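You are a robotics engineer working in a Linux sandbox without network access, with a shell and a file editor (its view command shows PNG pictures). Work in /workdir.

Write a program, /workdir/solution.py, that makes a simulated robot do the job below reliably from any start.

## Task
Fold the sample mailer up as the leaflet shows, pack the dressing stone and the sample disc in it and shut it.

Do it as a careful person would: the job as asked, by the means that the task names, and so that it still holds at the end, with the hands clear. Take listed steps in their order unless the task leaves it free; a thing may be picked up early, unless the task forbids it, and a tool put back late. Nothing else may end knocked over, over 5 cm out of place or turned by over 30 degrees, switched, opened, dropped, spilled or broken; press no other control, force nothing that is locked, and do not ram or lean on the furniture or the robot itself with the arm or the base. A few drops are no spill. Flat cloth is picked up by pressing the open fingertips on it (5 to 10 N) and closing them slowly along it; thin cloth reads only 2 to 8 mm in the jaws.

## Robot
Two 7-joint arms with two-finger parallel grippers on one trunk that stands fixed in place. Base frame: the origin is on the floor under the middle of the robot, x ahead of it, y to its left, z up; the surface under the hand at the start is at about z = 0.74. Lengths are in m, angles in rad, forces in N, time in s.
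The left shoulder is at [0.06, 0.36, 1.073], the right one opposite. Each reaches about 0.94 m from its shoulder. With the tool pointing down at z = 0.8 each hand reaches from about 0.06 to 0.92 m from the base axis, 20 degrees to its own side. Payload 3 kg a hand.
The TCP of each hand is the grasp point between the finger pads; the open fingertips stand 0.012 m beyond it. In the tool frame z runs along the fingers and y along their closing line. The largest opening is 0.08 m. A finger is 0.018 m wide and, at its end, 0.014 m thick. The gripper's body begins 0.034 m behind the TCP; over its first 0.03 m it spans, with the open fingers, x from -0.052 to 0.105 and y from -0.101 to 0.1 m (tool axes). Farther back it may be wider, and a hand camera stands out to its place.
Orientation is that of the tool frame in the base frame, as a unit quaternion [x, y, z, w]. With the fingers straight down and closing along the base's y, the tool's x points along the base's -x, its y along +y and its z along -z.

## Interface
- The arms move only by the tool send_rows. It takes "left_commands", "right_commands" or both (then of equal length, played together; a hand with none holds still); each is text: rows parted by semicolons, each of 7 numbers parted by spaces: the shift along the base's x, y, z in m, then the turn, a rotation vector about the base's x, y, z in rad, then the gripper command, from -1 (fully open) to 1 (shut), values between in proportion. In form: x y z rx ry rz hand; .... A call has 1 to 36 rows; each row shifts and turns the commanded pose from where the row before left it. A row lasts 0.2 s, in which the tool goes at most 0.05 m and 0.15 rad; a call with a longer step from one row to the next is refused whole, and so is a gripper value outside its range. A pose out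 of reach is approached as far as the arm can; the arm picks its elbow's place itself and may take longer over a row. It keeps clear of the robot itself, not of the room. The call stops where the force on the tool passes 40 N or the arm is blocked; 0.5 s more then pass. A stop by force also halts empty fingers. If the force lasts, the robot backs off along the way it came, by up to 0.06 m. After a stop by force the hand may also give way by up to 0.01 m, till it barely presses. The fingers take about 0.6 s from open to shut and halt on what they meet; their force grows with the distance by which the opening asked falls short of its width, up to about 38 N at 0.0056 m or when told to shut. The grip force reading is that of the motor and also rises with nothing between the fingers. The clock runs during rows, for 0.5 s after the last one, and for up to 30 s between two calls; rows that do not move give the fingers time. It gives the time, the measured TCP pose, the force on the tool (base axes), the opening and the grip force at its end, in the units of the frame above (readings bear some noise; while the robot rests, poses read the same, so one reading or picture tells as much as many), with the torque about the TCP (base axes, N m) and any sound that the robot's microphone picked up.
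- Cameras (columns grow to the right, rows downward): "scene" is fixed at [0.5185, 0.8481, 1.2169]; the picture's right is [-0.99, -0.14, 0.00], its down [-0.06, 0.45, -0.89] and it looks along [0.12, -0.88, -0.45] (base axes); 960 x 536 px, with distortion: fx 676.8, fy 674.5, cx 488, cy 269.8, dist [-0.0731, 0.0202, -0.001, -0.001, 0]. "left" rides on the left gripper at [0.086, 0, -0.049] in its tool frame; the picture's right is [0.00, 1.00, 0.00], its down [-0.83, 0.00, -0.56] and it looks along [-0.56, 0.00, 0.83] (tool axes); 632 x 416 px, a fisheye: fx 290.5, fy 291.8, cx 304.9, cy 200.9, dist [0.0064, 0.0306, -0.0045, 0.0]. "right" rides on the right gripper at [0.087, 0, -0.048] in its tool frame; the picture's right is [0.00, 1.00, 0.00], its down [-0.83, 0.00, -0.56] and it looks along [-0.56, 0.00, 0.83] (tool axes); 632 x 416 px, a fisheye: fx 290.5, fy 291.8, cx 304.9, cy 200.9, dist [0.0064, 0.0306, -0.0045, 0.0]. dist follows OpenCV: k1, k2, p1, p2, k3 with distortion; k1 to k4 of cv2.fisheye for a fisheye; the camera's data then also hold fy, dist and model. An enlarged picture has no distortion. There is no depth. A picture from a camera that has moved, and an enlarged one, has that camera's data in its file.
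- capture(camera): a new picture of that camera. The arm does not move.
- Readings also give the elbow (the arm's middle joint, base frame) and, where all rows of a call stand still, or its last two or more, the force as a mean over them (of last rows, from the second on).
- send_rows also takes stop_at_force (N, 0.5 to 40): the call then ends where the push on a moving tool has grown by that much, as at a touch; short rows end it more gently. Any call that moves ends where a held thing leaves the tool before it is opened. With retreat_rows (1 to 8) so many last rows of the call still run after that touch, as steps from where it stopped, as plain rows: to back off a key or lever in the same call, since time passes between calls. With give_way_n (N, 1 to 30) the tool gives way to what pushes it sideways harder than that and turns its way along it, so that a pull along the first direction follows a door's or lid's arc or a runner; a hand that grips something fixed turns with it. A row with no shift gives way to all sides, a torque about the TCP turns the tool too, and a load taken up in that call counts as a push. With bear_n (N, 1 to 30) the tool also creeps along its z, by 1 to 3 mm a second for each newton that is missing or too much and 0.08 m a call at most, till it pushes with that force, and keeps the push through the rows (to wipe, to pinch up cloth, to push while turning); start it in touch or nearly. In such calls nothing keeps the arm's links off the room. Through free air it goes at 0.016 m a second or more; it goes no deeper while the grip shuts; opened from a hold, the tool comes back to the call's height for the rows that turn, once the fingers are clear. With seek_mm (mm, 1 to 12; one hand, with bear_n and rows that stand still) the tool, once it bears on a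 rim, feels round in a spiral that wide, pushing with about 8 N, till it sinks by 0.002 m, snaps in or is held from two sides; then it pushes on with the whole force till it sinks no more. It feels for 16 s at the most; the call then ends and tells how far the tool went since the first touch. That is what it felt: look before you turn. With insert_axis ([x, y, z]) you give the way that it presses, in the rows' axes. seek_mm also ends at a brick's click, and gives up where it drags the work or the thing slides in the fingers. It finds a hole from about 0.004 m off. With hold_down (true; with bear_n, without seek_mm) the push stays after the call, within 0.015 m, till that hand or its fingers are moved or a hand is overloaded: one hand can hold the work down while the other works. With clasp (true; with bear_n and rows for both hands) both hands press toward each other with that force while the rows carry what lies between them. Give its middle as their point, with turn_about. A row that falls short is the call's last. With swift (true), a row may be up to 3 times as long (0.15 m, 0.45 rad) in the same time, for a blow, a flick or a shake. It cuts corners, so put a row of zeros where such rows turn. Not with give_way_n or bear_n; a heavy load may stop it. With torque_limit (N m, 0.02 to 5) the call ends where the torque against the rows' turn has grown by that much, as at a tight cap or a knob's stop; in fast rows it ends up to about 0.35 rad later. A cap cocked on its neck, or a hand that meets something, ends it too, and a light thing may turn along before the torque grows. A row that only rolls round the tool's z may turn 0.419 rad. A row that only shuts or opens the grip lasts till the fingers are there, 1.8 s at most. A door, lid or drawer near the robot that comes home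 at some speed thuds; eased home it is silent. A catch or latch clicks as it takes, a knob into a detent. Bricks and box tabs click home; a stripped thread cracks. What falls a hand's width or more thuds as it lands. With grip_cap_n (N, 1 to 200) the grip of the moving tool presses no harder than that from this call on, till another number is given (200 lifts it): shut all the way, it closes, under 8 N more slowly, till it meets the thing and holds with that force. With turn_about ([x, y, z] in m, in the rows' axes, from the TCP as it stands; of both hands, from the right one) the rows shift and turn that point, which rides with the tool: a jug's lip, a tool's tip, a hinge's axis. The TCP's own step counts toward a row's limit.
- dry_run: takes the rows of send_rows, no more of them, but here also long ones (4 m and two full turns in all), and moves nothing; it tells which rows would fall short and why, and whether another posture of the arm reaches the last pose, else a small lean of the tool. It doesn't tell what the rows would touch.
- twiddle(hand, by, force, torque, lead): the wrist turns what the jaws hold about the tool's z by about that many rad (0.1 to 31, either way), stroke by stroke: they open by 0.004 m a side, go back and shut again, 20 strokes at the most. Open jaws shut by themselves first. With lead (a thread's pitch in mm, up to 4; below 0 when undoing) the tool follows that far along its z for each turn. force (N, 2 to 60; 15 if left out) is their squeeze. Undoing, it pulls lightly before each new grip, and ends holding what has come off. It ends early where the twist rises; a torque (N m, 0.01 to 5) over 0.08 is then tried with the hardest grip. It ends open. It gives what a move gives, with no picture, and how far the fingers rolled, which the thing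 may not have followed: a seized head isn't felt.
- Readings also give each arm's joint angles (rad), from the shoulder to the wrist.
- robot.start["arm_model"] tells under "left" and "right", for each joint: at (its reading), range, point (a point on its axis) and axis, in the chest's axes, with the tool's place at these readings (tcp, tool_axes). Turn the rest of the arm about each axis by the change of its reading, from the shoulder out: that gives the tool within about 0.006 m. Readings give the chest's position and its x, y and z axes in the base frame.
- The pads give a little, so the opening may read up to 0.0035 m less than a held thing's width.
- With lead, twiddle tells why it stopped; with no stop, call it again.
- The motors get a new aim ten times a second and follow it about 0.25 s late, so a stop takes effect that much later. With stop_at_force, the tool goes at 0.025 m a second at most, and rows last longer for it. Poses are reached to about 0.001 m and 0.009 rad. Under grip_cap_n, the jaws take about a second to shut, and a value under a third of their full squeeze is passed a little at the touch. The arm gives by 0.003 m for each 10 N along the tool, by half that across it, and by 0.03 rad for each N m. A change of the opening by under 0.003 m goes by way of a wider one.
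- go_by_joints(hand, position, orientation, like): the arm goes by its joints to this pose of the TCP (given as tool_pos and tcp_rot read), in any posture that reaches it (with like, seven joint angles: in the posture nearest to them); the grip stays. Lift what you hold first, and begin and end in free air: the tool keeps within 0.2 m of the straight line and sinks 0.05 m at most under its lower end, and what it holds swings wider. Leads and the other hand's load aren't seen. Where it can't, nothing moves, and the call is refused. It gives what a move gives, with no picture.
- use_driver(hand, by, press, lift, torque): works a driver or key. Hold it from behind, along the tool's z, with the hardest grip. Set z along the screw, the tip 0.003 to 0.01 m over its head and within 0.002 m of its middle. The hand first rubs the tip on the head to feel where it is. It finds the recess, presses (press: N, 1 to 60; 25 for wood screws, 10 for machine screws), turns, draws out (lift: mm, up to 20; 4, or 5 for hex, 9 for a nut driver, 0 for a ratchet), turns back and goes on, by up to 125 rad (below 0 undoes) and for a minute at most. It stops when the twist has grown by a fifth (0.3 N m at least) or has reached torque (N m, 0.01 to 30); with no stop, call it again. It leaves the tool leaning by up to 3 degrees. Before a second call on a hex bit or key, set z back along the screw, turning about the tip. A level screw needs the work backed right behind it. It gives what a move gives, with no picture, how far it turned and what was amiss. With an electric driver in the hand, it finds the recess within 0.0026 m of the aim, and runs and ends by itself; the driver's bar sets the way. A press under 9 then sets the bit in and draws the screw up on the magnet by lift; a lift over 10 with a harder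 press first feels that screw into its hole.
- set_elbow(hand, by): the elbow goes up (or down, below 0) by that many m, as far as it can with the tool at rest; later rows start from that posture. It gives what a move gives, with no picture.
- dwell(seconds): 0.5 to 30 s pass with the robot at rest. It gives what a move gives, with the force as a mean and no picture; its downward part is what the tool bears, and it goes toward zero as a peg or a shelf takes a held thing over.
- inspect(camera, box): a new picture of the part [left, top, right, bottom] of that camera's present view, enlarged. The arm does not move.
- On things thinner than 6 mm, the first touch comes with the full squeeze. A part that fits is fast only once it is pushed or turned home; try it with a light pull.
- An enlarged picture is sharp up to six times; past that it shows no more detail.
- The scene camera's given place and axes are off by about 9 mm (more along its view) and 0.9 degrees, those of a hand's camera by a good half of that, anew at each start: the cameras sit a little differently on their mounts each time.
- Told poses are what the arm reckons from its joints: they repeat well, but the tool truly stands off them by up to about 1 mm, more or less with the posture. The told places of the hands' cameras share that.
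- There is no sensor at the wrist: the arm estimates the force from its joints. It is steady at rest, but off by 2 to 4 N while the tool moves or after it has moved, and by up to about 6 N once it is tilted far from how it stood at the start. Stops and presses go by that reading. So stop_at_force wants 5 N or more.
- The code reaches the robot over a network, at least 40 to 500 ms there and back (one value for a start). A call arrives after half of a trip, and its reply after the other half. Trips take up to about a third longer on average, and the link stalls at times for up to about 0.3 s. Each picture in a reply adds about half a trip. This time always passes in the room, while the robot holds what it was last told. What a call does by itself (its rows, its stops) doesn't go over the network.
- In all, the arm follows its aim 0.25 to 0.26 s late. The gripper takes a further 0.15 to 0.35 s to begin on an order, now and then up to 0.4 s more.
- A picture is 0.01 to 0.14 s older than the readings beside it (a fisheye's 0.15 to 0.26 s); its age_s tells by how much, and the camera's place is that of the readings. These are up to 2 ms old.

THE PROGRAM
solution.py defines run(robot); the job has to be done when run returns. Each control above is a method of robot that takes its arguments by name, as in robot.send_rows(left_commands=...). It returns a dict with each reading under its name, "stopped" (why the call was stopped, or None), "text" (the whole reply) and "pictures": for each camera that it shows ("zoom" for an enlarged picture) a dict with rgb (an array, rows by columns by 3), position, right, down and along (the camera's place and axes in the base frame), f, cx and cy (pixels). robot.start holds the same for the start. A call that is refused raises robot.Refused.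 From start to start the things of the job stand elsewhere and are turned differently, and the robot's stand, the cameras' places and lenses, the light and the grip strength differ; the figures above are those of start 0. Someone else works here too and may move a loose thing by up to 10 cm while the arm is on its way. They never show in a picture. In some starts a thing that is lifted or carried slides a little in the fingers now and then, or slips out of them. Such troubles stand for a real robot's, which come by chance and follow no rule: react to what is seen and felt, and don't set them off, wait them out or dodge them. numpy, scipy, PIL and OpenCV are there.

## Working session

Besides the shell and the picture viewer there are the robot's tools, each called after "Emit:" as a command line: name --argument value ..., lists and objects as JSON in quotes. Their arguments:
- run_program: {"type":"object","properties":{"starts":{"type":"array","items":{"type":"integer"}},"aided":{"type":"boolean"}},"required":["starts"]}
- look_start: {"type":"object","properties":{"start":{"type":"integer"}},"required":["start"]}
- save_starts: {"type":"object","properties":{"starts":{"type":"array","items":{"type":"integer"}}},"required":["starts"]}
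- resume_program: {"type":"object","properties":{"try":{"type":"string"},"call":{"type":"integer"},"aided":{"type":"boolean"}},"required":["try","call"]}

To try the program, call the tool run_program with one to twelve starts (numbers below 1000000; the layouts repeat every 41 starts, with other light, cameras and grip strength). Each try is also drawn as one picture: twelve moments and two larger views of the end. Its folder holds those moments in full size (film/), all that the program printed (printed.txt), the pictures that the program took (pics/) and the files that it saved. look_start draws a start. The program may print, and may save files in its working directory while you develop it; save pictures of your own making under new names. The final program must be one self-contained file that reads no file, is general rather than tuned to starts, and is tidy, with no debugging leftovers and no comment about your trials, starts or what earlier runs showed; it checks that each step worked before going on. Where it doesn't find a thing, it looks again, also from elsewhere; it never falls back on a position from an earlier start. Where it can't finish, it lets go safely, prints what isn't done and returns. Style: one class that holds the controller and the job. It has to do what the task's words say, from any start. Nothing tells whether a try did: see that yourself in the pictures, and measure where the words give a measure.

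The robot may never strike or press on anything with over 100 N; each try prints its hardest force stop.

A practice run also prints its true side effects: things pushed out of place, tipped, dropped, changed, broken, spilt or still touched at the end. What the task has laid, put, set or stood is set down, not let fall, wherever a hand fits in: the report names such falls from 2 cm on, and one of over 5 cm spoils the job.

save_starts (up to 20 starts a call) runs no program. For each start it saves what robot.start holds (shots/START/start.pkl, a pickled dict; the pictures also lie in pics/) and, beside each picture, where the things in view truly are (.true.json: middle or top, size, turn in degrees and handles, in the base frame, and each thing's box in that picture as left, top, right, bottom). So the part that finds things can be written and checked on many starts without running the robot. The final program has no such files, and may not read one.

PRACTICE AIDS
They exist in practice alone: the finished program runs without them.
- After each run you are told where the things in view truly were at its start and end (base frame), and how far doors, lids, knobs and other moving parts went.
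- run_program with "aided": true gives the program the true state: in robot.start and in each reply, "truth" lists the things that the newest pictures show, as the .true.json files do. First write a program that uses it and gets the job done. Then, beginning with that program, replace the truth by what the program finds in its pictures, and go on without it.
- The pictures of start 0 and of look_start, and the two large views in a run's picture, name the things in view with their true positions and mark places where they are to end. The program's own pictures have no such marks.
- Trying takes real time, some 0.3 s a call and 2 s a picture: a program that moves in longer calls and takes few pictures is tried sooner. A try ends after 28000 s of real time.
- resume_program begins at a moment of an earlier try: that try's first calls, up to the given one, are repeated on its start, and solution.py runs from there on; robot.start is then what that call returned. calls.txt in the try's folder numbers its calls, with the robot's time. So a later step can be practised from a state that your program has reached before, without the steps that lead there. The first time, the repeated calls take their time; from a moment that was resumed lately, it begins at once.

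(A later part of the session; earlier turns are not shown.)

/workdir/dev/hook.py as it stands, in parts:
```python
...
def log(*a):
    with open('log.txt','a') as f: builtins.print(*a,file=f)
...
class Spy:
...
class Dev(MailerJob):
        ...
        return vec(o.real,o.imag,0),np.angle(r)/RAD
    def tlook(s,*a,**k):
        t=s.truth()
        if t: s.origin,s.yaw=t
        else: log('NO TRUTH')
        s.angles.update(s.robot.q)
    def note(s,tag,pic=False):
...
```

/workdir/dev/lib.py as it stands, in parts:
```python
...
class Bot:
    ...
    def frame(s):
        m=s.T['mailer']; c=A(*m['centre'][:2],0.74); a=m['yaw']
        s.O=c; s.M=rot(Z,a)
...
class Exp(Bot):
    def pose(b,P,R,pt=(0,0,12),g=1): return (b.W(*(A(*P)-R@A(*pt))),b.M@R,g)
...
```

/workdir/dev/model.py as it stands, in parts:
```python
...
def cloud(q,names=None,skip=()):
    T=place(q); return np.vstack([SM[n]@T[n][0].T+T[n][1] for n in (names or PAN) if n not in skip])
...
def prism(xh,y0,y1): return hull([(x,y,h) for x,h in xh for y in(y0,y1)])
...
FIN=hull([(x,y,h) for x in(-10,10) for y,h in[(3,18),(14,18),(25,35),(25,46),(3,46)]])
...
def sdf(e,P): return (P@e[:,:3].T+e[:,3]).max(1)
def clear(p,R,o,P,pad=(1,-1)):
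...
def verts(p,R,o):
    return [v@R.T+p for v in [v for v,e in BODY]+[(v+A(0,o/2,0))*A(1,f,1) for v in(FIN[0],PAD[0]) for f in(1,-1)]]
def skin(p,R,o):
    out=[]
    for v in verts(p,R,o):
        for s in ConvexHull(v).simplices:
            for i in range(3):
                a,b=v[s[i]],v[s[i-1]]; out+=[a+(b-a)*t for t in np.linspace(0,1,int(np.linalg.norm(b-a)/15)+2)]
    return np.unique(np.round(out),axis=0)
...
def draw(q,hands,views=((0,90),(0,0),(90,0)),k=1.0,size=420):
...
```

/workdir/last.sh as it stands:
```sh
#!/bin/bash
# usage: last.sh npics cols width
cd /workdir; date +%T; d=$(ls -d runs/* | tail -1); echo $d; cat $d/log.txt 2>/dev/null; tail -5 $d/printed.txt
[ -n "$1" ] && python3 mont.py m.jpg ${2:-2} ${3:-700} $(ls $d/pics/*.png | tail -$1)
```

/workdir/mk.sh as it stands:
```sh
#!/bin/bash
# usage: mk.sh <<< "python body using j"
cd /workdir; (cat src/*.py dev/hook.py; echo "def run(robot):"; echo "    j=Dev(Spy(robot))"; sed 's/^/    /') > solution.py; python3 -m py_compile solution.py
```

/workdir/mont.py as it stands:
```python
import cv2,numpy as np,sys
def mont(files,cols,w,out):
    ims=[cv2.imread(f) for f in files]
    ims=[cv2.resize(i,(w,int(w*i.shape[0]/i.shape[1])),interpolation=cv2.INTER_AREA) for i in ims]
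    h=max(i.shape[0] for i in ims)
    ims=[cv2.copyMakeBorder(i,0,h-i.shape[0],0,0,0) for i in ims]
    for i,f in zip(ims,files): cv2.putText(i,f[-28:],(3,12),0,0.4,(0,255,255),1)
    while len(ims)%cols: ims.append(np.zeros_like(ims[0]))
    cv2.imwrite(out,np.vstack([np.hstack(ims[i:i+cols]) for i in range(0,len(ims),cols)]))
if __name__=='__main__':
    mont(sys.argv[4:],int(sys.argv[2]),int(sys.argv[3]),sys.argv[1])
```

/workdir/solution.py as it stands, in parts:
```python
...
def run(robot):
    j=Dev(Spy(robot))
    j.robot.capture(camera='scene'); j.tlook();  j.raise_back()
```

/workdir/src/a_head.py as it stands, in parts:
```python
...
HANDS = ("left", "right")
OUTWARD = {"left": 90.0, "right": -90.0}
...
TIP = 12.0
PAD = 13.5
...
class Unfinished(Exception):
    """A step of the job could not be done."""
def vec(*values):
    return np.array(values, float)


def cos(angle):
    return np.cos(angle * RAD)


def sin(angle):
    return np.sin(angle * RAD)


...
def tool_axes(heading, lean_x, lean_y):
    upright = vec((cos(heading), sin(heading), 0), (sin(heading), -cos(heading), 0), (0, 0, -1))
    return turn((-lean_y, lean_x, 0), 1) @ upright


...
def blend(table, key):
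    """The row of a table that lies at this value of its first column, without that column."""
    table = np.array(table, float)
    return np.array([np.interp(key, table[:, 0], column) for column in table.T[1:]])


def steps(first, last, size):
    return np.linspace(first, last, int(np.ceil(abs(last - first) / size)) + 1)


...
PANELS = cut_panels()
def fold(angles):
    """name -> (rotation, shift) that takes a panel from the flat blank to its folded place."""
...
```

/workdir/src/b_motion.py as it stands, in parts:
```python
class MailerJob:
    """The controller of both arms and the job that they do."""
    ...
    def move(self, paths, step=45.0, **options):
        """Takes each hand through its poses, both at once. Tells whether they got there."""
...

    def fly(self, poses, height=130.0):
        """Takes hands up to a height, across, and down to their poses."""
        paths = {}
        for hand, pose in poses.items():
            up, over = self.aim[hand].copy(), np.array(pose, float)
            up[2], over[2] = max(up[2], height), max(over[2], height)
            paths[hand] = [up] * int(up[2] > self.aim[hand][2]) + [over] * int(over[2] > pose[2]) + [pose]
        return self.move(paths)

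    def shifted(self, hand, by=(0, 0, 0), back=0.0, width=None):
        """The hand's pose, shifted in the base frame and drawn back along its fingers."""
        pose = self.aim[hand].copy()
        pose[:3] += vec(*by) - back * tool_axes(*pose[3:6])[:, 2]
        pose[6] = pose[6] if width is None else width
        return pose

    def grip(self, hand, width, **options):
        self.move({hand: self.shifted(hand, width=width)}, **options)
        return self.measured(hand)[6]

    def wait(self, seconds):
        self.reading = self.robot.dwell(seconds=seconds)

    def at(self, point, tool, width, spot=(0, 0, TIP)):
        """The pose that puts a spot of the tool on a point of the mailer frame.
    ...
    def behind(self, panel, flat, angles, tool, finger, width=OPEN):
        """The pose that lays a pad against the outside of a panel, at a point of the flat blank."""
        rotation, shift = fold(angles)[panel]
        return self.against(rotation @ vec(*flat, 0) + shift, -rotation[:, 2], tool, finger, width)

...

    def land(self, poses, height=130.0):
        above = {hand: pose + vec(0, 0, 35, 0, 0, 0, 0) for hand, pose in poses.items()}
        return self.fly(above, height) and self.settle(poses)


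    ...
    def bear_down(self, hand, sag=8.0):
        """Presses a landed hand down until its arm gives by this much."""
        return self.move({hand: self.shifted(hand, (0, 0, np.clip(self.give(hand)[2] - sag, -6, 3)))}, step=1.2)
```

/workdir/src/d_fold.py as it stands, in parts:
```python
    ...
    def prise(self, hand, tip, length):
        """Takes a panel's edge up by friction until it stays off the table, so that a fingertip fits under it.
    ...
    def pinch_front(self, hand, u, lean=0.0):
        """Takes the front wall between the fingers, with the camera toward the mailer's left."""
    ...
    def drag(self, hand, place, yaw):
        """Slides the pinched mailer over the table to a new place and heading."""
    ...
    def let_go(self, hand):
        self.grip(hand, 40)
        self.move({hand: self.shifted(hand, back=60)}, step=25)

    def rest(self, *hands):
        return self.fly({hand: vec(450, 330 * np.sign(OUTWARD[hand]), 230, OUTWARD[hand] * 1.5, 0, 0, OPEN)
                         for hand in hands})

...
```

```bash
cd /workdir && ./last.sh 4 2 600 | cut -c1-200
```

```text
16:49:19
runs/030_start16
#6 edge table 0.3 felt -0.2 t=90 front=83 d=[-0.3 -0.8] 0.4 tilt0 |l e=[ 0.1 -0.3  7.9] F=[ 3 -1 18] |r e=[-0.3  2.8  0.2] F=[0 8 0]
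#7 up t=95 front=83 lid=32 tuck=11 d=[-0.4 -4. ] 1.0 tilt0 |l e=[-0.2 -1.1  7.8] F=[ 3 -4 18] |r e=[-0.9  3.5  0.6] F=[-1 11  2]
#8 released t=96 front=83 lid=8 d=[-0.5 -3.7] 0.8 tilt0 |l e=[-0.4 -1.   7.8] F=[ 3 -3 19]
#9 probe 154.9267472124256 t=99 front=83 lid=8 d=[-0.6 -4.2] 1.1 tilt0 |l e=[-0.5 -1.1  7.8] F=[ 3 -4 19] |r e=[-1.4  3.8  0. ] F=[-1 12 -1]
#10 lift t=100 front=83 lid=19 d=[-0.6 -4.1] 1.0 tilt0 |l e=[-0.5 -1.2  7.8] F=[ 3 -3 19] |r e=[-0.8  1.6  0. ] F=[-1  7  0]
#11 lift t=102 front=83 back=6 lid=25 tuck=3 d=[-0.7 -4.1] 1.0 tilt0 |l e=[-0.5 -1.1  7.8] F=[ 3 -4 18] |r e=[-0.3  1.   0.4] F=[ 0  6 -2]
#12 lift t=104 front=83 back=11 lid=30 tuck=4 d=[-0.8 -4.2] 1.0 tilt0 |l e=[-0.6 -1.1  7.8] F=[ 2 -4 18] |r e=[0.  0.5 0.6] F=[ 2  4 -2]
#13 lift t=106 front=83 back=5 lid=86 tuck=2 d=[-0.9 -4.7] 1.2 tilt0 |l e=[-0.7 -1.   7.8] F=[ 1  0 19]
#14 in t=108 front=83 lid=94 d=[-0.8 -4.7] 1.2 tilt0 |l e=[-0.7 -0.8  7.8] F=[ 2  0 18]
#15 in t=109 front=83 lid=94 d=[-0.8 -4.7] 1.2 tilt0 |l e=[-0.7 -0.7  7.8] F=[ 1  0 18] |r e=[0.4 1.7 0.8] F=[0 6 0]
#16 in t=110 front=83 lid=96 d=[-0.7 -4.9] 1.3 tilt0 |l e=[-0.7 -0.8  7.7] F=[ 2  0 18] |r e=[-0.4  1.1  0.4] F=[3 5 1]
#17 up t=111 front=83 back=10 lid=83 d=[-0.8 -6.4] 1.8 tilt0 |l e=[-0.7 -1.1  7.7] F=[ 2 -2 19] |r e=[-1.   2.6 -0.9] F=[ 0  8 -4]
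#18 up t=112 front=83 back=24 lid=83 d=[-0.3 -8.6] 2.0 tilt1 |l e=[-1.2 -1.9  8. ] F=[ 1 -1 19] |r e=[-0.8  2.7 -0.5] F=[-1  9 -2]
#19 up t=113 front=83 back=42 lid=73 d=[-0.5 -8.6] 2.1 tilt1 |l e=[-1.2 -1.9  8. ] F=[ 1 -3 19] |r e=[-0.6  2.  -0.1] F=[ 0  6 -2]
#20 up t=114 front=83 back=55 lid=67 d=[-0.9 -8.7] 2.2 tilt0 |l e=[-1.3 -1.8  8. ] F=[ 2 -3 18] |r e=[-0.6  1.1 -0.2] F=[ 0  6 -3]
#21 100 t=116 front=83 back=92 lid=57 d=[-0.7 -8.8] 2.2 tilt0 |l e=[-1.2 -1.8  8. ] F=[ 1 -2 18] |r e=[0.9 0.6 2.4] F=[6 5 4]
#24 141 t=119 front=70 back=137 lid=31 Rbe=-2 Lbe=-2 d=[-0.7 -8.7] 2.2 tilt0 |l e=[-1.3 -1.8  8. ] F=[ 1 -2 18] |r e=[0.1 1.7 3.4] F=[2 5 7]
#27 front of tuck t=126 front=68 back=138 lid=30 Rbe=-5 Lbe=-5 d=[-0.7 -9.8] 2.2 tilt0 |r e=[0.  0.1 3.1] F=[2 5 5]
#28 lid back t=131 front=68 back=137 lid=-53 tuck=-2 Rbe=-4 Lbe=-4 d=[ -0.6 -10.7] 2.4 tilt0 |r e=[0.  0.3 3.2] F=[2 6 5]
#32 free t=143 front=68 back=78 lid=-9 d=[ -3.4 -31.3] -3.2 tilt0
```

View /workdir/m.jpg

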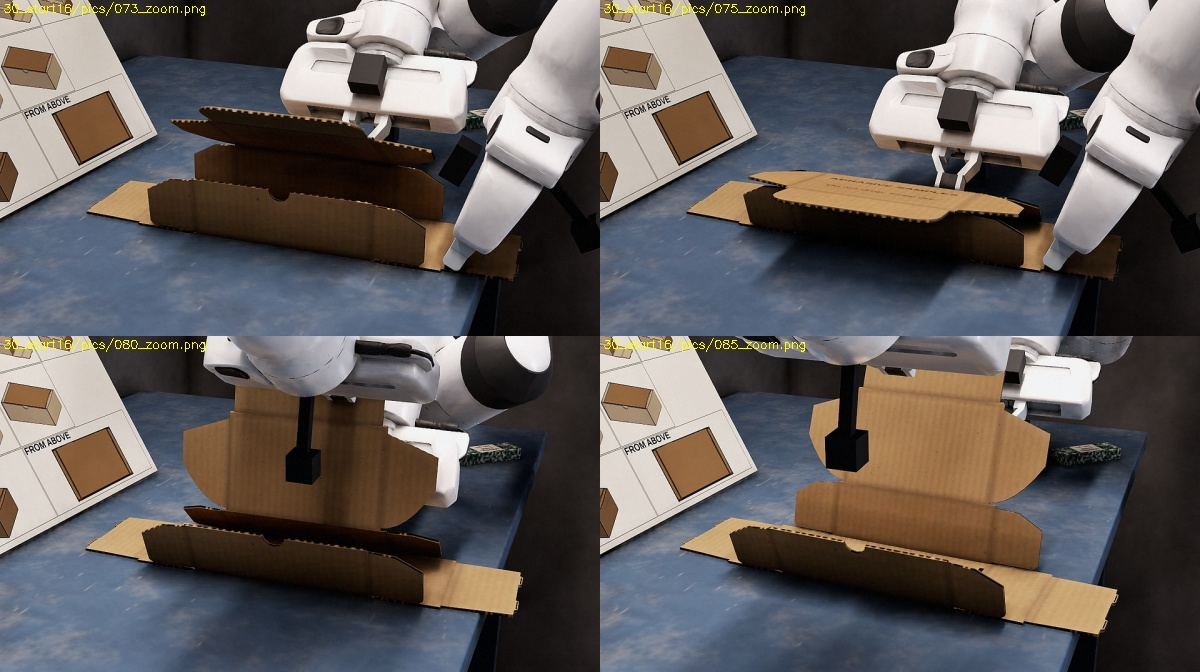

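```bash
cd /workdir && python3 - <<'E'
p='src/d_fold.py'; s=open(p).read()
s+='''    def fold_ear(self, hand, wall):
        """Sweeps an ear inward, far past square, so that it stays about square."""
        sweep = {"back": [(-25, 41, 345, 40, 10), (15, 41, 330, 40, 0), (40, 41, 315, 35, 0), (65, 40, 300, 35, -5),
                          (95, 39, 285, 33, -10), (125, 38, 275, 33, -8), (160, 37, 270, 33, -8)],
                 "front": [(-25, 39, 265, 40, -8), (160, 37, 272, 35, 12)]}[wall]

        def push(angle):
            radius, *tool = blend(sweep, angle)
            ear = (wall + " ear", 1)
            angles = {"front": 90, "back": np.interp(angle, (0, 40, 90, 160), (78, 84, 80, 64)), ear: angle}
            return self.behind(ear, (90 + radius, 84 if wall == "back" else -84), angles, tool, -1)

        first = push(-25)
        self.fly({hand: first - 55 * np.r_[tool_axes(*first[3:6])[:, 2], 0, 0, 0, 0]}, 90)
        self.move({hand: first}, step=20)
        self.note("at ear", True)
        for part in (steps(-15, 90, 10), steps(100, 140, 8), steps(144, 162, 4)):
            self.move({hand: [push(a) for a in part]})
            self.note("ear", part[0] > 140)
        self.wait(6)
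        self.move({hand: [push(a) for a in steps(150, 72, 12)]})
        self.move({hand: self.shifted(hand, (0, 0, 20), back=45)}, step=25)
        self.note("ear free")

'''
open(p,'w').write(s)
E
tail -1 runs/030_start16/calls.txt
./mk.sh <<'E'
j.rest(*HANDS); j.tlook(); j.side=-1
j.pinch_front('right',-60,30); j.note('pinched',True); j.drag('right',(560,0),-90); j.note('A',True); j.bear_down('right'); j.note('borne'); j.tlook()
j.fold_ear('left','back'); j.fold_ear('left','front')
E
```

```text
64 143.4 s inspect
```

Emit:
resume_program --try "030_start16" --call 63 --aided true

```text
start 16: the program ran to its end; ended at 203 s after 30 calls; force stops 1, the hardest at 53 N; side effects: sample box lid is still touched; sample box flap is still touched; sample box right dust is still touched; picture: runs/031_start16/film.png
truly, at the start (base frame, m): sample mailer middle [0.529, 0.054, 0.741], turned -108.0 degrees; dressing stone middle [0.575, -0.263, 0.748], turned 28.0 degrees; sample mailer inside top [0.533, 0.053, 0.743], turned -108.0 degrees; sample disc middle [0.755, 0.285, 0.748], turned 93.0 degrees; sample mailer right inner wall middle [0.471, -0.128, 0.741], turned to 0.0 degrees (shut 90.0, open 0.0); sample mailer right wall top middle [0.481, -0.096, 0.741], turned to 0.0 degrees (shut 90.0, open 0.0); sample mailer left front ear middle [0.485, 0.188, 0.741], turned to -0.0 degrees (shut 90.0, open 0.0); sample mailer right outer wall middle [0.492, -0.064, 0.741], turned to -0.0 degrees (shut 90.0, open 0.0); sample mailer right back ear middle [0.574, -0.079, 0.741], turned to 0.0 degrees (shut 90.0, open 0.0); sample mailer left wall top middle [0.577, 0.205, 0.741], turned to 0.0 degrees (shut 90.0, open 0.0);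 sample mailer left inner wall middle [0.588, 0.236, 0.741], turned to 0.0 degrees (shut 90.0, open 0.0); sample mailer left outer wall middle [0.567, 0.172, 0.741], turned to -0.0 degrees (shut 90.0, open 0.0); sample mailer right front ear middle [0.416, -0.029, 0.741], turned to -0.0 degrees (shut 90.0, open 0.0); sample mailer right lid wing middle [0.658, -0.096, 0.741], turned to 0.0 degrees (shut 90.0, open 0.0); sample mailer front wall middle [0.449, 0.08, 0.741], turned to 0.0 degrees (shut 90.0, open 0.0); sample mailer left back ear middle [0.643, 0.137, 0.741], turned to 0.0 degrees (shut 90.0, open 0.0)
truly, at the end (base frame, m): sample mailer middle [0.524, 0.003, 0.741], turned -120.0 degrees; dressing stone middle [0.46, -0.45, 0.748], turned 45.0 degrees; sample mailer inside top [0.527, 0.001, 0.743], turned -120.0 degrees; sample disc middle [0.46, 0.45, 0.748], turned 48.0 degrees; sample mailer right lid wing middle [0.498, -0.098, 0.827], turned to -33.1 degrees (shut 90.0, open 0.0); sample mailer right back ear middle [0.498, -0.112, 0.764], turned to -15.8 degrees (shut 90.0, open 0.0); sample mailer lid middle [0.537, -0.005, 0.83], turned to -64.4 degrees (shut 90.0, open 0.0); sample mailer left lid wing middle [0.557, 0.074, 0.834], turned to 99.0 degrees (shut 90.0, open 0.0); sample mailer right outer wall middle [0.463, -0.105, 0.742], turned to 0.1 degrees (shut 90.0, open 0.0); sample mailer left front ear middle [0.522, 0.134, 0.768], turned to -1.5 degrees (shut 90.0, open 0.0); sample mailer right front ear middle [0.41, -0.064, 0.768], turned to -0.8 degrees (shut 90.0, open 0.0); sample mailer tuck flap middle [0.554, -0.014, 0.906], turned to -8.6 degrees (shut 90.0, open 0.0); sample mailer back wall middle [0.549, -0.012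, 0.76], turned to 143.2 degrees (shut 90.0, open 0.0); sample mailer right wall top middle [0.446, -0.135, 0.742], turned to 0.0 degrees (shut 90.0, open 0.0); sample mailer front wall middle [0.466, 0.035, 0.769], turned to 66.4 degrees (shut 90.0, open 0.0); sample mailer right inner wall middle [0.43, -0.164, 0.742], turned to 0.4 degrees (shut 90.0, open 0.0)
truly, parts that move: sample mailer right inner wall turns from 90 (shut) to 0 (open) degrees: 0 at the start, 0 to 1 on the way, 0.4 at the end; sample mailer right wall top turns from 90 (shut) to 0 (open) degrees: 0 at the start, -0.7 to 0.8 on the way, 0 at the end; sample mailer left front ear turns from 90 (shut) to 0 (open) degrees: -0 at the start, -3.5 to -0 on the way, -1.5 at the end; sample mailer right outer wall turns from 90 (shut) to 0 (open) degrees: -0 at the start, -0.8 to 2.5 on the way, 0.1 at the end; sample mailer right back ear turns from 90 (shut) to 0 (open) degrees: 0 at the start, -15.8 to 0.4 on the way, -15.8 at the end; sample mailer left wall top turns from 90 (shut) to 0 (open) degrees: 0 at the start, 0 to 0.3 on the way, 0.3 at the end; sample mailer left inner wall turns from 90 (shut) to 0 (open) degrees: 0 at the start, 0 to 0 on the way, -0 at the end; sample mailer left outer wall turns from 90 (shut) to 0 (open) degrees: -0 at the start, -1.6 to 0.2 on the way, 0.2 at the end
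```

```bash
cd /workdir && ./last.sh 6 3 520 | cut -c1-200
```

```text
16:53:30
runs/031_start16
TEXT #3 ['stopped in row 3 (right hand): the force on the tool passed its limit at 53 N (the readings are from after the stop); the commanded pose is now the measured one']
#4 pinched t=152 front=68 back=137 lid=-63 tuck=-4 Rbe=-5 Ro=2 Rw=-3 Lbe=-4 d=[ -6.9 -97.7] 5.7 tilt2 rw=8.2
#8 A t=161 front=68 back=136 lid=-59 tuck=-9 Rbe=-2 Rw=-10 Lbe=-2 d=[ -8.6 -82.1] -3.7 tilt1 |r e=[ 0.3  0.4 -0.8] F=[ 0 -4  8] rw=6.5
#10 borne t=162 front=68 back=140 lid=-64 tuck=-9 Rbe=-7 Rw=-10 Lbe=-6 d=[ -8.8 -81.7] -3.6 tilt1 |r e=[-0.3 -1.1  2. ] F=[ 2 -8 17] rw=6.5
#12 at ear t=166 front~68 back~140 lid=-68 tuck=-9 Rbe=-15 Rw=-9 Lbe=-15 Lw=-3 d=[4.5 2.3] -0.2 tilt0 |l e=[-6.   1.8  2.8] F=[-12   0   7] |r e=[ 3.4  0.4 -1.4] F=[ 8 -3  9] rw=6.8
#14 ear t=170 front=69 back=141 lid=-65 tuck~-9 Rbe=-10 Rw=-19 Lbe=-8 Lw=121 d=[ 0.8 16.2] -9.1 tilt0 |r e=[1.7 1.8 0.4] F=[ 4 -1 11] rw=7.1
#15 ear t=171 front=69 back=142 lid=-65 tuck=-6 Rbe=-13 Rw=-28 Lbe=-13 Lw=172 d=[ 1.1 33.9] -19.0 tilt0 |r e=[ 1.4  1.9 -0.4] F=[ 3 -1  7] rw=6.1
#16 ear t=173 front=62 back=143 lid=-65 tuck=-7 Rbe=-15 Rw=-33 Lfe=-3 Lbe=-15 Lw=172 d=[ 3.8 46.6] -26.5 tilt0 |l e=[-0.8 -0.9  2.2] F=[-3 -5  4] |r e=[ 1.9  2.8 -1.2] F=[4 2 6] rw=5.8
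#20 ear free t=184 front=66 back=143 lid=-64 tuck=-8 Rbe=-16 Rw=-33 Lbe~-15 Lw=103 d=[ 3.1 45.4] -25.7 tilt0 |r e=[ 1.2  2.1 -1.1] F=[ 3 -1  6] rw=5.4
#22 at ear t=186 front=66 back=143 lid=-64 tuck=-8 Rbe=-16 Rw=-33 Lbe~-15 Lw=103 d=[ 3.2 45.4] -25.8 tilt0 |r e=[ 1.2  2.  -1.1] F=[2 0 6] rw=5.4
#24 ear t=190 front=66 back=143 lid=-64 tuck=-8 Rbe=-16 Rw=-33 Lbe~-15 Lw=103 d=[ 3.2 45.4] -25.7 tilt0 |r e=[ 1.2  2.  -1.1] F=[2 0 6] rw=5.4
#25 ear t=191 front=66 back=143 lid=-64 tuck=-8 Rbe=-16 Rw=-33 Lbe~-15 Lw=103 d=[ 3.  45.7] -25.9 tilt0 |r e=[ 1.2  2.1 -1.1] F=[1 1 6] rw=5.4
#26 ear t=193 front=66 back=143 lid=-64 tuck=-8 Rbe=-16 Rw=-33 Lbe~-15 Lw=103 d=[ 3.  45.7] -25.9 tilt0 |r e=[ 1.2  2.1 -1.1] F=[1 1 7] rw=5.4
#30 ear free t=203 front=66 back=143 lid=-64 tuck=-9 Rbe=-16 Rw=-33 Lbe~-15 Lw=99 d=[ 3.1 45.7] -25.8 tilt0 |r e=[ 1.2  2.1 -1.1] F=[ 2 -1  7] rw=5.4
```

View /workdir/m.jpg

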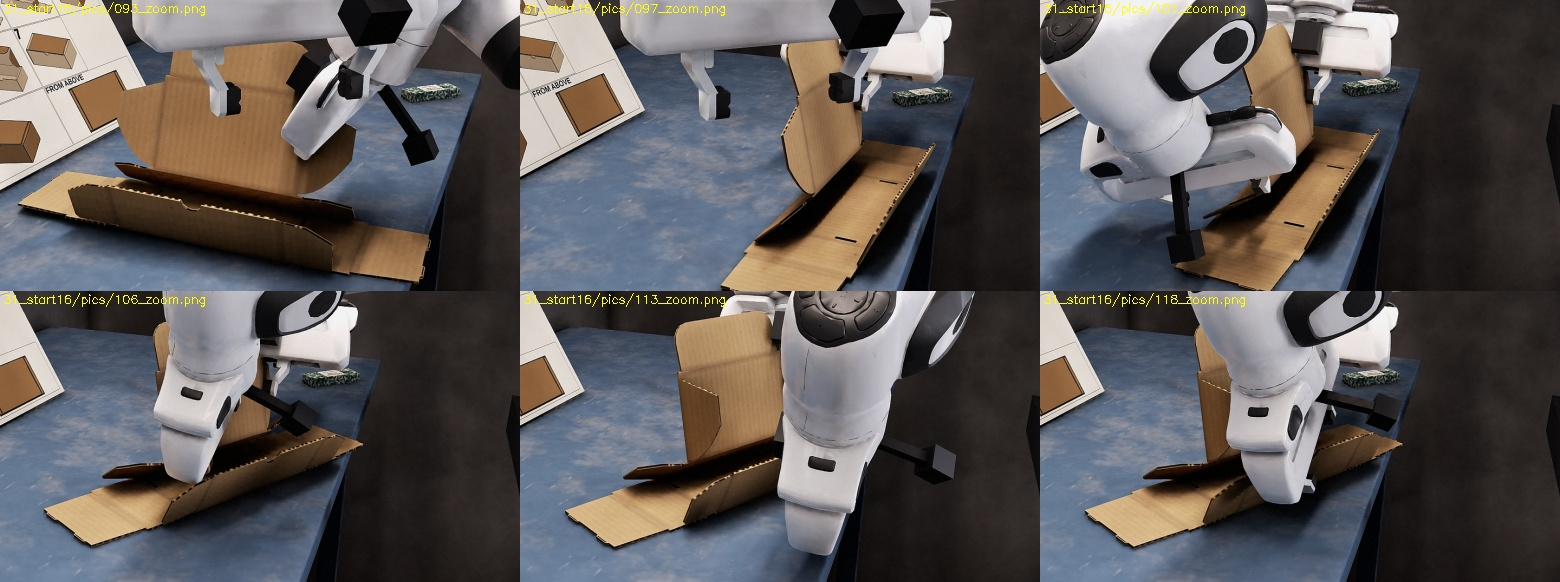

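```bash
cd /workdir && python3 - <<'E'
p='src/b_motion.py'; s=open(p).read()
s=s.replace('''    def fly(self, poses, height=130.0):
        """Takes hands up to a height, across, and down to their poses."""
        paths = {}''','''    def fly(self, poses, height=None):
        """Takes hands up, by default well above the mailer, across, and down to their poses."""
        height = height or 70 + max(corners[:, 2].max() for corners in outlines(self.angles).values())
        paths = {}''')
s=s.replace("def land(self, poses, height=130.0):","def land(self, poses, height=None):")
open(p,'w').write(s)
p='src/a_head.py'; s=open(p).read()
s=s.rstrip('\n')+'''


def outlines(angles):
    """name -> the corners of the folded panel, in the mailer frame."""
    return {name: PANELS[name][3] @ rotation.T + shift for name, (rotation, shift) in fold(angles).items()}


'''
open(p,'w').write(s)
p='dev/hook.py'; s=open(p).read()
s=s.replace("    def tlook(s","""    strict=True
    def move(s,*a,**k):
        ok=MailerJob.move(s,*a,**k)
        if not ok and s.strict: s.note('STOP',True); raise Unfinished('dev stop')
        return ok
    def tlook(s""")
open(p,'w').write(s)
E
cat > mk.sh <<'E'
#!/bin/bash
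# usage: mk.sh <<< "python body using j"
cd /workdir; (cat src/*.py dev/hook.py; echo "def run(robot):"; echo "    j=Dev(Spy(robot))"; echo "    try:"; sed 's/^/        /'; echo "    except Unfinished as e: log('UNFINISHED',e)") > solution.py; python3 -m py_compile solution.py
E
cat > dev/off.py <<'E'
"offline: j = job in mailer frame (origin 0, yaw 0); gap(pose,angles) clearance per hand part"
import sys,glob; sys.path.insert(0,'dev')
import model as M
exec(''.join(open(f).read() for f in sorted(glob.glob('src/*.py'))))
np.set_printoptions(precision=1,suppress=True,linewidth=200)
j=MailerJob.__new__(MailerJob); j.origin=np.zeros(3); j.yaw=0; j.side=1; j.angles=dict.fromkeys(PANELS,0.)
M.PAD=M.prism([(-8,0),(8,0),(9,1),(-9,1),(9,18),(-9,18)],0,13.5)
PN=['body','block','cam','bracket','wrist','knob']
def sh(n): return n if isinstance(n,str) else 'RL'[n[1]<0]+''.join(w[0] for w in n[0].split())
def hnd(pose): return pose[:3],tool_axes(*pose[3:6]),pose[6]
def gap(pose,q,lim=8,skip=()):
    p,R,o=hnd(pose); out=[]
    for n in M.PAN:
        if n in skip: continue
        Q=(M.cloud(q,[n])-p)@R
        for nm,(v,e) in zip(PN,M.BODY): out.append((M.sdf(e,Q).min(),nm,sh(n)))
        for f in(1,-1):
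            F=Q*vec(1,f,1)-vec(0,o/2,0); out.append((M.sdf(M.FIN[1],F).min(),'fin%+d'%f,sh(n))); out.append((M.sdf(M.PAD[1],F).min(),'pad%+d'%f,sh(n)))
    out.append((min(v[:,2].min() for v in M.verts(p,R,o)),'any','table'))
    return ' '.join('%s/%s:%.0f'%(a,b,d) for d,a,b in sorted(out) if d<lim)
def apart(a,b): return min(M.clear(*hnd(a),M.skin(*hnd(b))),M.clear(*hnd(b),M.skin(*hnd(a))))
def pic(q,poses,name='m.jpg'): cv2.imwrite(name,M.draw(q,[hnd(p) for p in poses]))
E
cat > /tmp/t.py <<'E'
exec(open('dev/off.py').read())
H=j.at((-60,-54,50),(180,-30,0),3,(0,0,0))
q0={'front':90,'back':78,'lid':-9}
print('holder',gap(H,q0))
S={"back": [(-25, 41, 345, 40, 10), (15, 41, 330, 40, 0), (40, 41, 315, 35, 0), (65, 40, 300, 35, -5),(95, 39, 285, 33, -10), (125, 38, 275, 33, -8), (160, 37, 270, 33, -8)],"front": [(-25, 39, 265, 40, -8), (160, 37, 272, 35, 12)]}
for wall in S:
  ear=(wall+' ear',1)
  def push(a):
    r,*tool=blend(S[wall],a); q={**q0,'back':np.interp(a,(0,40,90,160),(78,84,80,64)) if wall=='back' else 70,ear:a}
    return j.behind(ear,(90+r,84 if wall=='back' else -84),q,tool,-1),q
  p,q=push(-25); q[ear]=0
  for up in (200,120,60,30,0): print(wall,'above',up,gap(p-55*np.r_[tool_axes(*p[3:6])[:,2],0,0,0,0]+vec(0,0,up,0,0,0,0),q))
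  for b in (30,0): print(wall,'back',b,gap(p-b*np.r_[tool_axes(*p[3:6])[:,2],0,0,0,0],q))
  for a in (0,30,60,90,125,160): p,q=push(a); print(wall,a,gap(p,q),'H %.0f'%apart(p,H))
  p,q=push(72); q[ear]=88; q['back']=70
  for k in (.3,.6,1): print('out',gap(p-45*k*np.r_[tool_axes(*p[3:6])[:,2],0,0,0,0]+vec(0,0,20*k,0,0,0,0),q))
  q0[ear]=88
E
python3 /tmp/t.py
```

```text
holder pad-1/front:1 pad+1/front:2 fin-1/front:4 fin+1/front:5
back above 200 
back above 120 
back above 60 
back above 30 
back above 0 
back back 30 block/Rw:2
back back 0 block/Rw:-1 body/Rw:3
back 0 pad-1/Rbe:2 fin-1/Rbe:5 H 104
back 30 pad-1/Rbe:2 fin-1/Rbe:7 H 86
back 60 pad-1/Rbe:2 H 64
back 90 pad-1/Rbe:2 H 35
back 125 pad-1/Rbe:2 H 28
back 160 pad-1/Rbe:2 H 29
out 
out 
out 
front above 200 
front above 120 
front above 60 
front above 30 
front above 0 
front back 30 
front back 0 
front 0 pad-1/Rfe:2 fin-1/Rfe:2 H 63
front 30 pad-1/Rfe:1 fin-1/Rfe:6 H 65
front 60 pad-1/Rfe:2 H 58
front 90 pad-1/Rfe:2 H 46
front 125 pad-1/Rfe:2 fin-1/Rfe:8 H 32
front 160 pad-1/Rfe:2 fin-1/Rfe:6 H 16
out 
out 
out 
```

```bash
cd /workdir && python3 - <<'E'
p='src/d_fold.py'; s=open(p).read()
s=s.replace("(-25, 41, 345, 40, 10)","(-25, 41, 345, 44, 6)")
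s=s.replace("0, 0, 0, 0]}, 90)\n        self.move({hand: first}","0, 0, 0, 0]}, 110 if wall == \"front\" else None)\n        self.move({hand: first}")
s=s.replace("230, OUTWARD[hand] * 1.5","290, OUTWARD[hand] * 1.5")
open(p,'w').write(s)
E
./mk.sh <<'E'
j.robot.capture(camera='scene'); j.tlook(); j.rest('left'); j.side=-1
j.pinch_front('right',-60,30); j.note('pinched',True); j.drag('right',(560,0),-90); j.note('A',True); j.bear_down('right'); j.note('borne'); j.tlook()
j.fold_ear('left','back'); j.fold_ear('left','front')
E
```

```text
(no output)
```

Emit:
resume_program --try "030_start16" --call 63 --aided true

```text
start 16: the program ran to its end; ended at 211 s after 31 calls; force stops 0; side effects: sample box front is still touched; picture: runs/032_start16/film.png
truly, at the start (base frame, m): sample mailer middle [0.529, 0.054, 0.741], turned -108.0 degrees; dressing stone middle [0.575, -0.263, 0.748], turned 28.0 degrees; sample mailer inside top [0.533, 0.053, 0.743], turned -108.0 degrees; sample disc middle [0.755, 0.285, 0.748], turned 93.0 degrees; sample mailer right inner wall middle [0.471, -0.128, 0.741], turned to 0.0 degrees (shut 90.0, open 0.0); sample mailer right wall top middle [0.481, -0.096, 0.741], turned to 0.0 degrees (shut 90.0, open 0.0); sample mailer left front ear middle [0.485, 0.188, 0.741], turned to -0.0 degrees (shut 90.0, open 0.0); sample mailer right outer wall middle [0.492, -0.064, 0.741], turned to -0.0 degrees (shut 90.0, open 0.0); sample mailer right back ear middle [0.574, -0.079, 0.741], turned to 0.0 degrees (shut 90.0, open 0.0); sample mailer left wall top middle [0.577, 0.205, 0.741], turned to 0.0 degrees (shut 90.0, open 0.0); sample mailer left inner wall middle [0.588, 0.236, 0.741],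 turned to 0.0 degrees (shut 90.0, open 0.0); sample mailer left outer wall middle [0.567, 0.172, 0.741], turned to -0.0 degrees (shut 90.0, open 0.0); sample mailer right front ear middle [0.416, -0.029, 0.741], turned to -0.0 degrees (shut 90.0, open 0.0); sample mailer right lid wing middle [0.658, -0.096, 0.741], turned to 0.0 degrees (shut 90.0, open 0.0); sample mailer front wall middle [0.449, 0.08, 0.741], turned to 0.0 degrees (shut 90.0, open 0.0); sample mailer left back ear middle [0.643, 0.137, 0.741], turned to 0.0 degrees (shut 90.0, open 0.0)
truly, at the end (base frame, m): sample mailer middle [0.561, 0.0, 0.742], turned -90.0 degrees; dressing stone middle [0.46, -0.45, 0.748], turned 45.0 degrees; sample mailer inside top [0.565, 0.0, 0.743], turned -90.0 degrees; sample mailer right front ear middle [0.506, -0.113, 0.771], turned to -0.9 degrees (shut 90.0, open 0.0); sample mailer front wall middle [0.507, 0.0, 0.772], turned to 90.0 degrees (shut 90.0, open 0.0); sample mailer left front ear middle [0.531, 0.088, 0.771], turned to 96.0 degrees (shut 90.0, open 0.0); sample mailer right outer wall middle [0.56, -0.124, 0.742], turned to 0.2 degrees (shut 90.0, open 0.0); sample mailer left back ear middle [0.609, 0.088, 0.779], turned to 94.2 degrees (shut 90.0, open 0.0); sample mailer left outer wall middle [0.561, 0.124, 0.742], turned to 0.3 degrees (shut 90.0, open 0.0); sample mailer right wall top middle [0.56, -0.158, 0.742], turned to -0.3 degrees (shut 90.0, open 0.0); sample mailer left wall top middle [0.561, 0.158, 0.742], turned to 0.0 degrees (shut 90.0, open 0.0); sample mailer right back ear middle [0.629, -0.114, 0.767], turned to -0.9 degrees (shut 90.0, open 0.0); sample mailer left lid wing middle [0.678, 0.104, 0.836], turned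 to 0.0 degrees (shut 90.0, open 0.0); sample mailer back wall middle [0.63, 0.0, 0.768], turned to 60.7 degrees (shut 90.0, open 0.0); sample mailer left inner wall middle [0.561, 0.191, 0.742], turned to -0.0 degrees (shut 90.0, open 0.0); sample mailer right inner wall middle [0.56, -0.191, 0.742], turned to 0.4 degrees (shut 90.0, open 0.0)
truly, parts that move: sample mailer right inner wall turns from 90 (shut) to 0 (open) degrees: 0 at the start, 0 to 0.5 on the way, 0.4 at the end; sample mailer right wall top turns from 90 (shut) to 0 (open) degrees: 0 at the start, -0.4 to 0 on the way, -0.3 at the end; sample mailer left front ear turns from 90 (shut) to 0 (open) degrees: -0 at the start, -0.9 to 163.1 on the way, 96 at the end; sample mailer right outer wall turns from 90 (shut) to 0 (open) degrees: -0 at the start, -0 to 0.3 on the way, 0.2 at the end; sample mailer right back ear turns from 90 (shut) to 0 (open) degrees: 0 at the start, -1 to 0 on the way, -0.9 at the end; sample mailer left wall top turns from 90 (shut) to 0 (open) degrees: 0 at the start, 0 to 0 on the way, 0 at the end; sample mailer left inner wall turns from 90 (shut) to 0 (open) degrees: 0 at the start, 0 to 0 on the way, -0 at the end; sample mailer left outer wall turns from 90 (shut) to 0 (open) degrees: -0 at the start, -0 to 0.4 on the way, 0.3 at the end
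```

```bash
cd /workdir && ./last.sh 6 3 520 | cut -c1-200
```

```text
17:01:33
runs/032_start16
#5 pinched t=158 front=90 back=74 lid=-9 d=[ 0.8 -0.3] -0.1 tilt0 |r e=[ 0.  -0.4  0.9] F=[2 3 4] rw=2.7
#9 A t=167 front=90 back=71 lid=-9 d=[ 0.  -0.6] 0.1 tilt0 |r e=[-0.3 -0.4  1.6] F=[ 4 -1  4] rw=2.7
#11 borne t=169 front=90 back=71 lid=-9 d=[-0.  -0.1] -0.0 tilt0 |r e=[-0.3 -0.   7.5] F=[ 4 -4 19] rw=2.7
#13 at ear t=173 front=90 back=71 lid=-9 d=[0.  0.1] 0.0 tilt0 |r e=[-0.4  0.1  7.5] F=[ 2 -3 18] rw=2.7
#15 ear t=177 front=90 back=77 lid=-9 Lbe=90 d=[-0.2 -0.3] 0.3 tilt0 |r e=[-0.4  0.1  7.4] F=[ 3 -4 19] rw=2.7
#16 ear t=179 front=90 back=64 lid=-9 Lbe=138 d=[-0.  -0.1] 0.2 tilt0 |r e=[-0.6  0.2  7.6] F=[ 4 -3 17] rw=2.7
#17 ear t=180 front=90 back=60 lid=-9 Lbe=160 d=[-0.1 -0.2] 0.2 tilt0 |r e=[-0.6  0.1  7.6] F=[ 5 -3 18] rw=2.7
#21 ear free t=191 front=90 back=61 lid~-9 Lbe=94 d=[-0.2 -0.1] 0.2 tilt0 |r e=[-0.7  0.3  7.5] F=[ 3  0 17] rw=2.7
#23 at ear t=194 front=90 back=61 lid~-9 Lbe=94 d=[-0.3 -0.1] 0.1 tilt0 |r e=[-0.7  0.3  7.4] F=[ 2 -1 16] rw=2.7
#25 ear t=197 front=90 back=61 lid~-9 Lfe=89 Lbe=94 d=[0.2 1. ] -0.4 tilt0 |r e=[-0.8  0.6  7.4] F=[ 1 -2 16] rw=2.7
#26 ear t=199 front=90 back=61 lid=-9 Lfe=142 Lbe=94 d=[0.1 1. ] -0.3 tilt0 |r e=[-0.7  0.5  7.4] F=[ 2 -1 17] rw=2.7
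#27 ear t=201 front=90 back=61 lid=-9 Lfe=163 Lbe=94 d=[0.  0.9] -0.2 tilt0 |r e=[-0.8  0.5  7.3] F=[ 2 -1 18] rw=2.7
#31 ear free t=211 front=90 back=61 lid~-9 Lfe=96 Lbe=94 d=[-0.   0.8] -0.1 tilt0 |r e=[-0.8  0.6  7.2] F=[ 3 -1 18] rw=2.7
```

View /workdir/m.jpg

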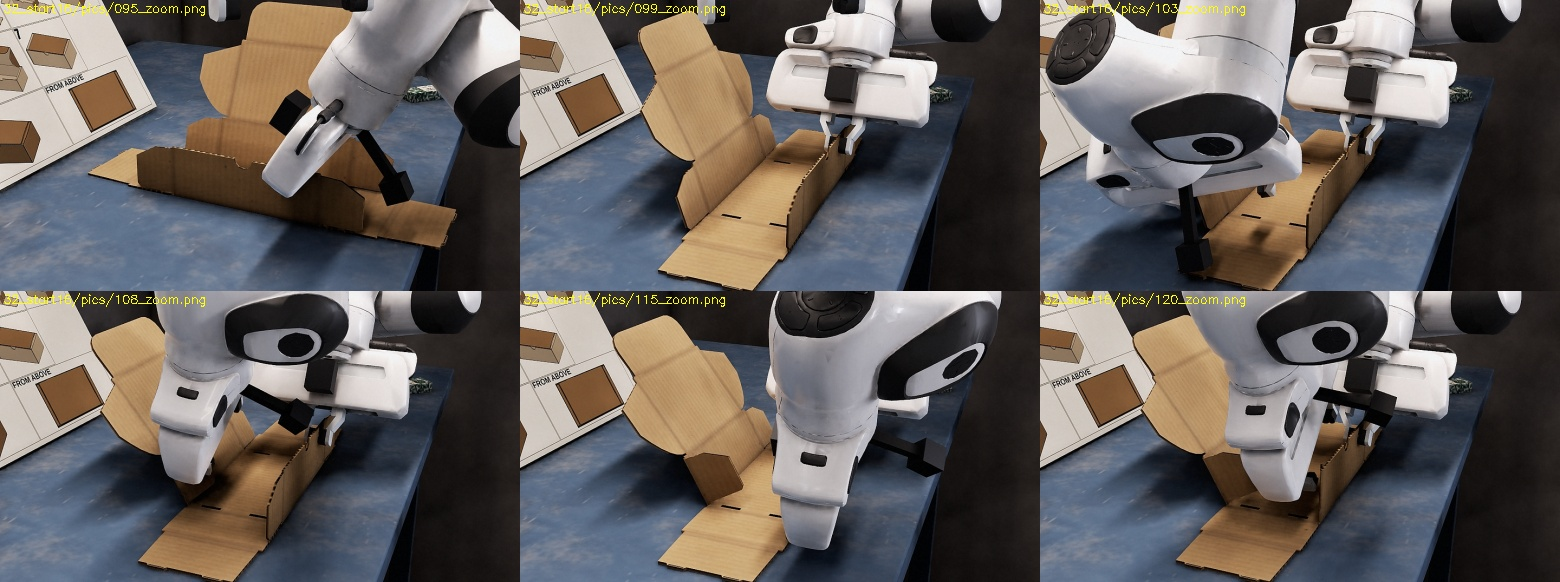

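```bash
cd /workdir && python3 - <<'E'
p='src/d_fold.py'; s=open(p).read()
s=s.replace('''np.interp(angle, (0, 40, 90, 160), (78, 84, 80, 64))''','''np.interp(angle, (0, 40, 90, 160), (self.angles["back"], 78, 77, 60))''')
s=s.replace('''        first = push(-25)
        self.fly({hand: first - 55 * np.r_[tool_axes(*first[3:6])[:, 2], 0, 0, 0, 0]}, 110 if wall == "front" else None)
        self.move({hand: first}, step=20)
''','''        self.reach_in(hand, push(-25), 110 if wall == "front" else None)
''')
s=s.replace('self.note("at ear", True)','self.note("at ear")').replace('self.note("ear", part[0] > 140)','self.note("ear")')
s+='''    def stand_back_up(self, hand):
        """Nudges the lid forward by a wing, which brings the back wall upright again."""
        def push(back, lid):
            return self.behind(("wing", 1), (104, 170), {"back": back, "lid": lid}, (0, 50, 0), -1)

        self.reach_in(hand, push(50, self.angles["lid"] - 6))
        self.move({hand: [push(75, -5), push(96, 8), push(96, 8), push(70, -10)]}, step=12)
        self.note("stood")
        self.move({hand: self.shifted(hand, back=70)}, step=25)

    def roll_side(self, hand):
        """Raises a side flap, curls it over the ears, and squeezes it till its tabs click home."""
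        width = 34

        def tip(out, z, lean=-1.5):
            return self.at((157.7 + out, -28, z), (270, lean, 0), width, (0, width / 2 + PAD, TIP))

        def curl(outer, bend):
            rotation, shift = fold({("outer", 1): outer, ("top", 1): bend / 2, ("inner", 1): bend / 2})["inner", 1]
            u, _, z = rotation @ (197, 0, 0) + shift
            return tip(u - 157.7, z, 18)

        def astride(u, z, lean, opening):
            return self.at((u, -28, z), (270, lean, 0), opening)

        self.land({hand: tip(72, -1.5)}, 90)
        felt, table = self.prise(hand, tip, 64.8)
        arc = [(6, 59, -1.5), (30, 57, 0), (60, 52, 10), (90, 46, 18), (110, 40, 18)]
        self.move({hand: [tip(felt + r * cos(a), table + 1.5 + r * sin(a), lean)
                          for a in steps(6, 110, 7) for r, lean in [blend(arc, a)]]})
        self.note("inner up", True)
        for part in (steps(5, 45, 7), steps(52, 90, 7)):
            self.move({hand: [curl(a, np.interp(a, (0, 60, 90), (110, 92, 75))) for a in part]})
            self.note("curl", True)
        for p in ((81, 59, 17, width), (79.5, 45, 10, width), (79, 30, 0, width), (84, 30, 0, width), (87, 30, 0, 22), (90, 30, 0, 22), (90, 30, 0, 0)):
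            self.move({hand: astride(*p)}, step=4)
            self.note("down", p[1] > 50 or p[3] == 0 or p[0] == 79)
        self.wait(1)
        self.grip(hand, 26)
        self.move({hand: self.shifted(hand, back=60)}, step=25)
        self.note("side free", True)

'''
open(p,'w').write(s)
p='src/b_motion.py'; s=open(p).read()
s+='''    def reach_in(self, hand, pose, height=None, back=55.0):
        """Flies to behind a pose and goes the last stretch along the fingers."""
        start = pose - back * np.r_[tool_axes(*pose[3:6])[:, 2], 0, 0, 0, 0]
        return self.fly({hand: start}, height) and self.move({hand: pose}, step=20)

'''
open(p,'w').write(s)
E
tail -1 runs/032_start16/calls.txt
./mk.sh <<'E'
j.robot.capture(camera='scene'); j.tlook(); j.side=1; j.aim['right'][2]-=7.2; j.aim['right'][6]=0
j.pinch_front('left',-60,30); j.bear_down('left'); j.bear_down('right',0); j.bear_down('right',0); j.let_go('right'); j.note('swapped')
j.fold_ear('right','back'); j.fold_ear('right','front'); j.stand_back_up('right'); j.note('ready',True); j.roll_side('right')
E
```

```text
94 210.7 s send_rows
```

Emit:
resume_program --try "032_start16" --call 94 --aided true

```text
start 16: the program ran to its end; ended at 316 s after 58 calls; force stops 0; side effects: sample box front is still touched; picture: runs/033_start16/film.png
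truly, at the start (base frame, m): sample mailer middle [0.529, 0.054, 0.741], turned -108.0 degrees; dressing stone middle [0.575, -0.263, 0.748], turned 28.0 degrees; sample mailer inside top [0.533, 0.053, 0.743], turned -108.0 degrees; sample disc middle [0.755, 0.285, 0.748], turned 93.0 degrees; sample mailer right inner wall middle [0.471, -0.128, 0.741], turned to 0.0 degrees (shut 90.0, open 0.0); sample mailer right wall top middle [0.481, -0.096, 0.741], turned to 0.0 degrees (shut 90.0, open 0.0); sample mailer left front ear middle [0.485, 0.188, 0.741], turned to -0.0 degrees (shut 90.0, open 0.0); sample mailer right outer wall middle [0.492, -0.064, 0.741], turned to -0.0 degrees (shut 90.0, open 0.0); sample mailer right back ear middle [0.574, -0.079, 0.741], turned to 0.0 degrees (shut 90.0, open 0.0); sample mailer left wall top middle [0.577, 0.205, 0.741], turned to 0.0 degrees (shut 90.0, open 0.0); sample mailer left inner wall middle [0.588, 0.236, 0.741], turned to 0.0 degrees (shut 90.0, open 0.0); sample mailer left outer wall middle [0.567, 0.172, 0.741], turned to -0.0 degrees (shut 90.0, open 0.0); sample mailer right front ear middle [0.416, -0.029, 0.741], turned to -0.0 degrees (shut 90.0, open 0.0); sample mailer right lid wing middle [0.658, -0.096, 0.741], turned to 0.0 degrees (shut 90.0, open 0.0); sample mailer front wall middle [0.449, 0.08, 0.741], turned to 0.0 degrees (shut 90.0, open 0.0); sample mailer left back ear middle [0.643, 0.137, 0.741], turned to 0.0 degrees (shut 90.0, open 0.0)
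truly, at the end (base frame, m): sample mailer middle [0.563, 0.0, 0.742], turned -91.0 degrees; dressing stone middle [0.46, -0.45, 0.748], turned 45.0 degrees; sample mailer inside top [0.567, 0.0, 0.743], turned -91.0 degrees; sample mailer left front ear middle [0.533, 0.088, 0.771], turned to 95.9 degrees (shut 90.0, open 0.0); sample mailer front wall middle [0.508, 0.0, 0.772], turned to 89.8 degrees (shut 90.0, open 0.0); sample mailer right front ear middle [0.531, -0.09, 0.771], turned to 89.7 degrees (shut 90.0, open 0.0); sample mailer right inner wall middle [0.561, -0.155, 0.784], turned to 88.5 degrees (shut 90.0, open 0.0); sample mailer right back ear middle [0.599, -0.089, 0.775], turned to 94.2 degrees (shut 90.0, open 0.0); sample mailer left outer wall middle [0.564, 0.124, 0.742], turned to 0.6 degrees (shut 90.0, open 0.0); sample mailer left back ear middle [0.601, 0.088, 0.775], turned to 94.1 degrees (shut 90.0, open 0.0); sample mailer right outer wall middle [0.561, -0.124, 0.747], turned to 10.9 degrees (shut 90.0, open 0.0); sample mailer right wall top middle [0.561, -0.157, 0.754], turned to 1.2 degrees (shut 90.0, open 0.0); sample mailer left wall top middle [0.564, 0.158, 0.742], turned to -0.0 degrees (shut 90.0, open 0.0); sample mailer right lid wing middle [0.654, -0.105, 0.848], turned to -0.6 degrees (shut 90.0, open 0.0); sample mailer back wall middle [0.624, -0.001, 0.771], turned to 76.4 degrees (shut 90.0, open 0.0); sample mailer left inner wall middle [0.564, 0.191, 0.743], turned to -0.1 degrees (shut 90.0, open 0.0)
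truly, parts that move: sample mailer right inner wall turns from 90 (shut) to 0 (open) degrees: 0 at the start, 0 to 150.2 on the way, 88.5 at the end; sample mailer right wall top turns from 90 (shut) to 0 (open) degrees: 0 at the start, -0.4 to 14.3 on the way, 1.2 at the end; sample mailer left front ear turns from 90 (shut) to 0 (open) degrees: -0 at the start, -0.9 to 163.1 on the way, 95.9 at the end; sample mailer right outer wall turns from 90 (shut) to 0 (open) degrees: -0 at the start, -0.1 to 30.3 on the way, 10.9 at the end; sample mailer right back ear turns from 90 (shut) to 0 (open) degrees: 0 at the start, -1 to 160.9 on the way, 94.2 at the end; sample mailer left wall top turns from 90 (shut) to 0 (open) degrees: 0 at the start, 0 to 0 on the way, -0 at the end; sample mailer left inner wall turns from 90 (shut) to 0 (open) degrees: 0 at the start, -0.1 to 0 on the way, -0.1 at the end; sample mailer left outer wall turns from 90 (shut) to 0 (open) degrees: -0 at the start, -0 to 0.7 on the way, 0.6 at the end
```

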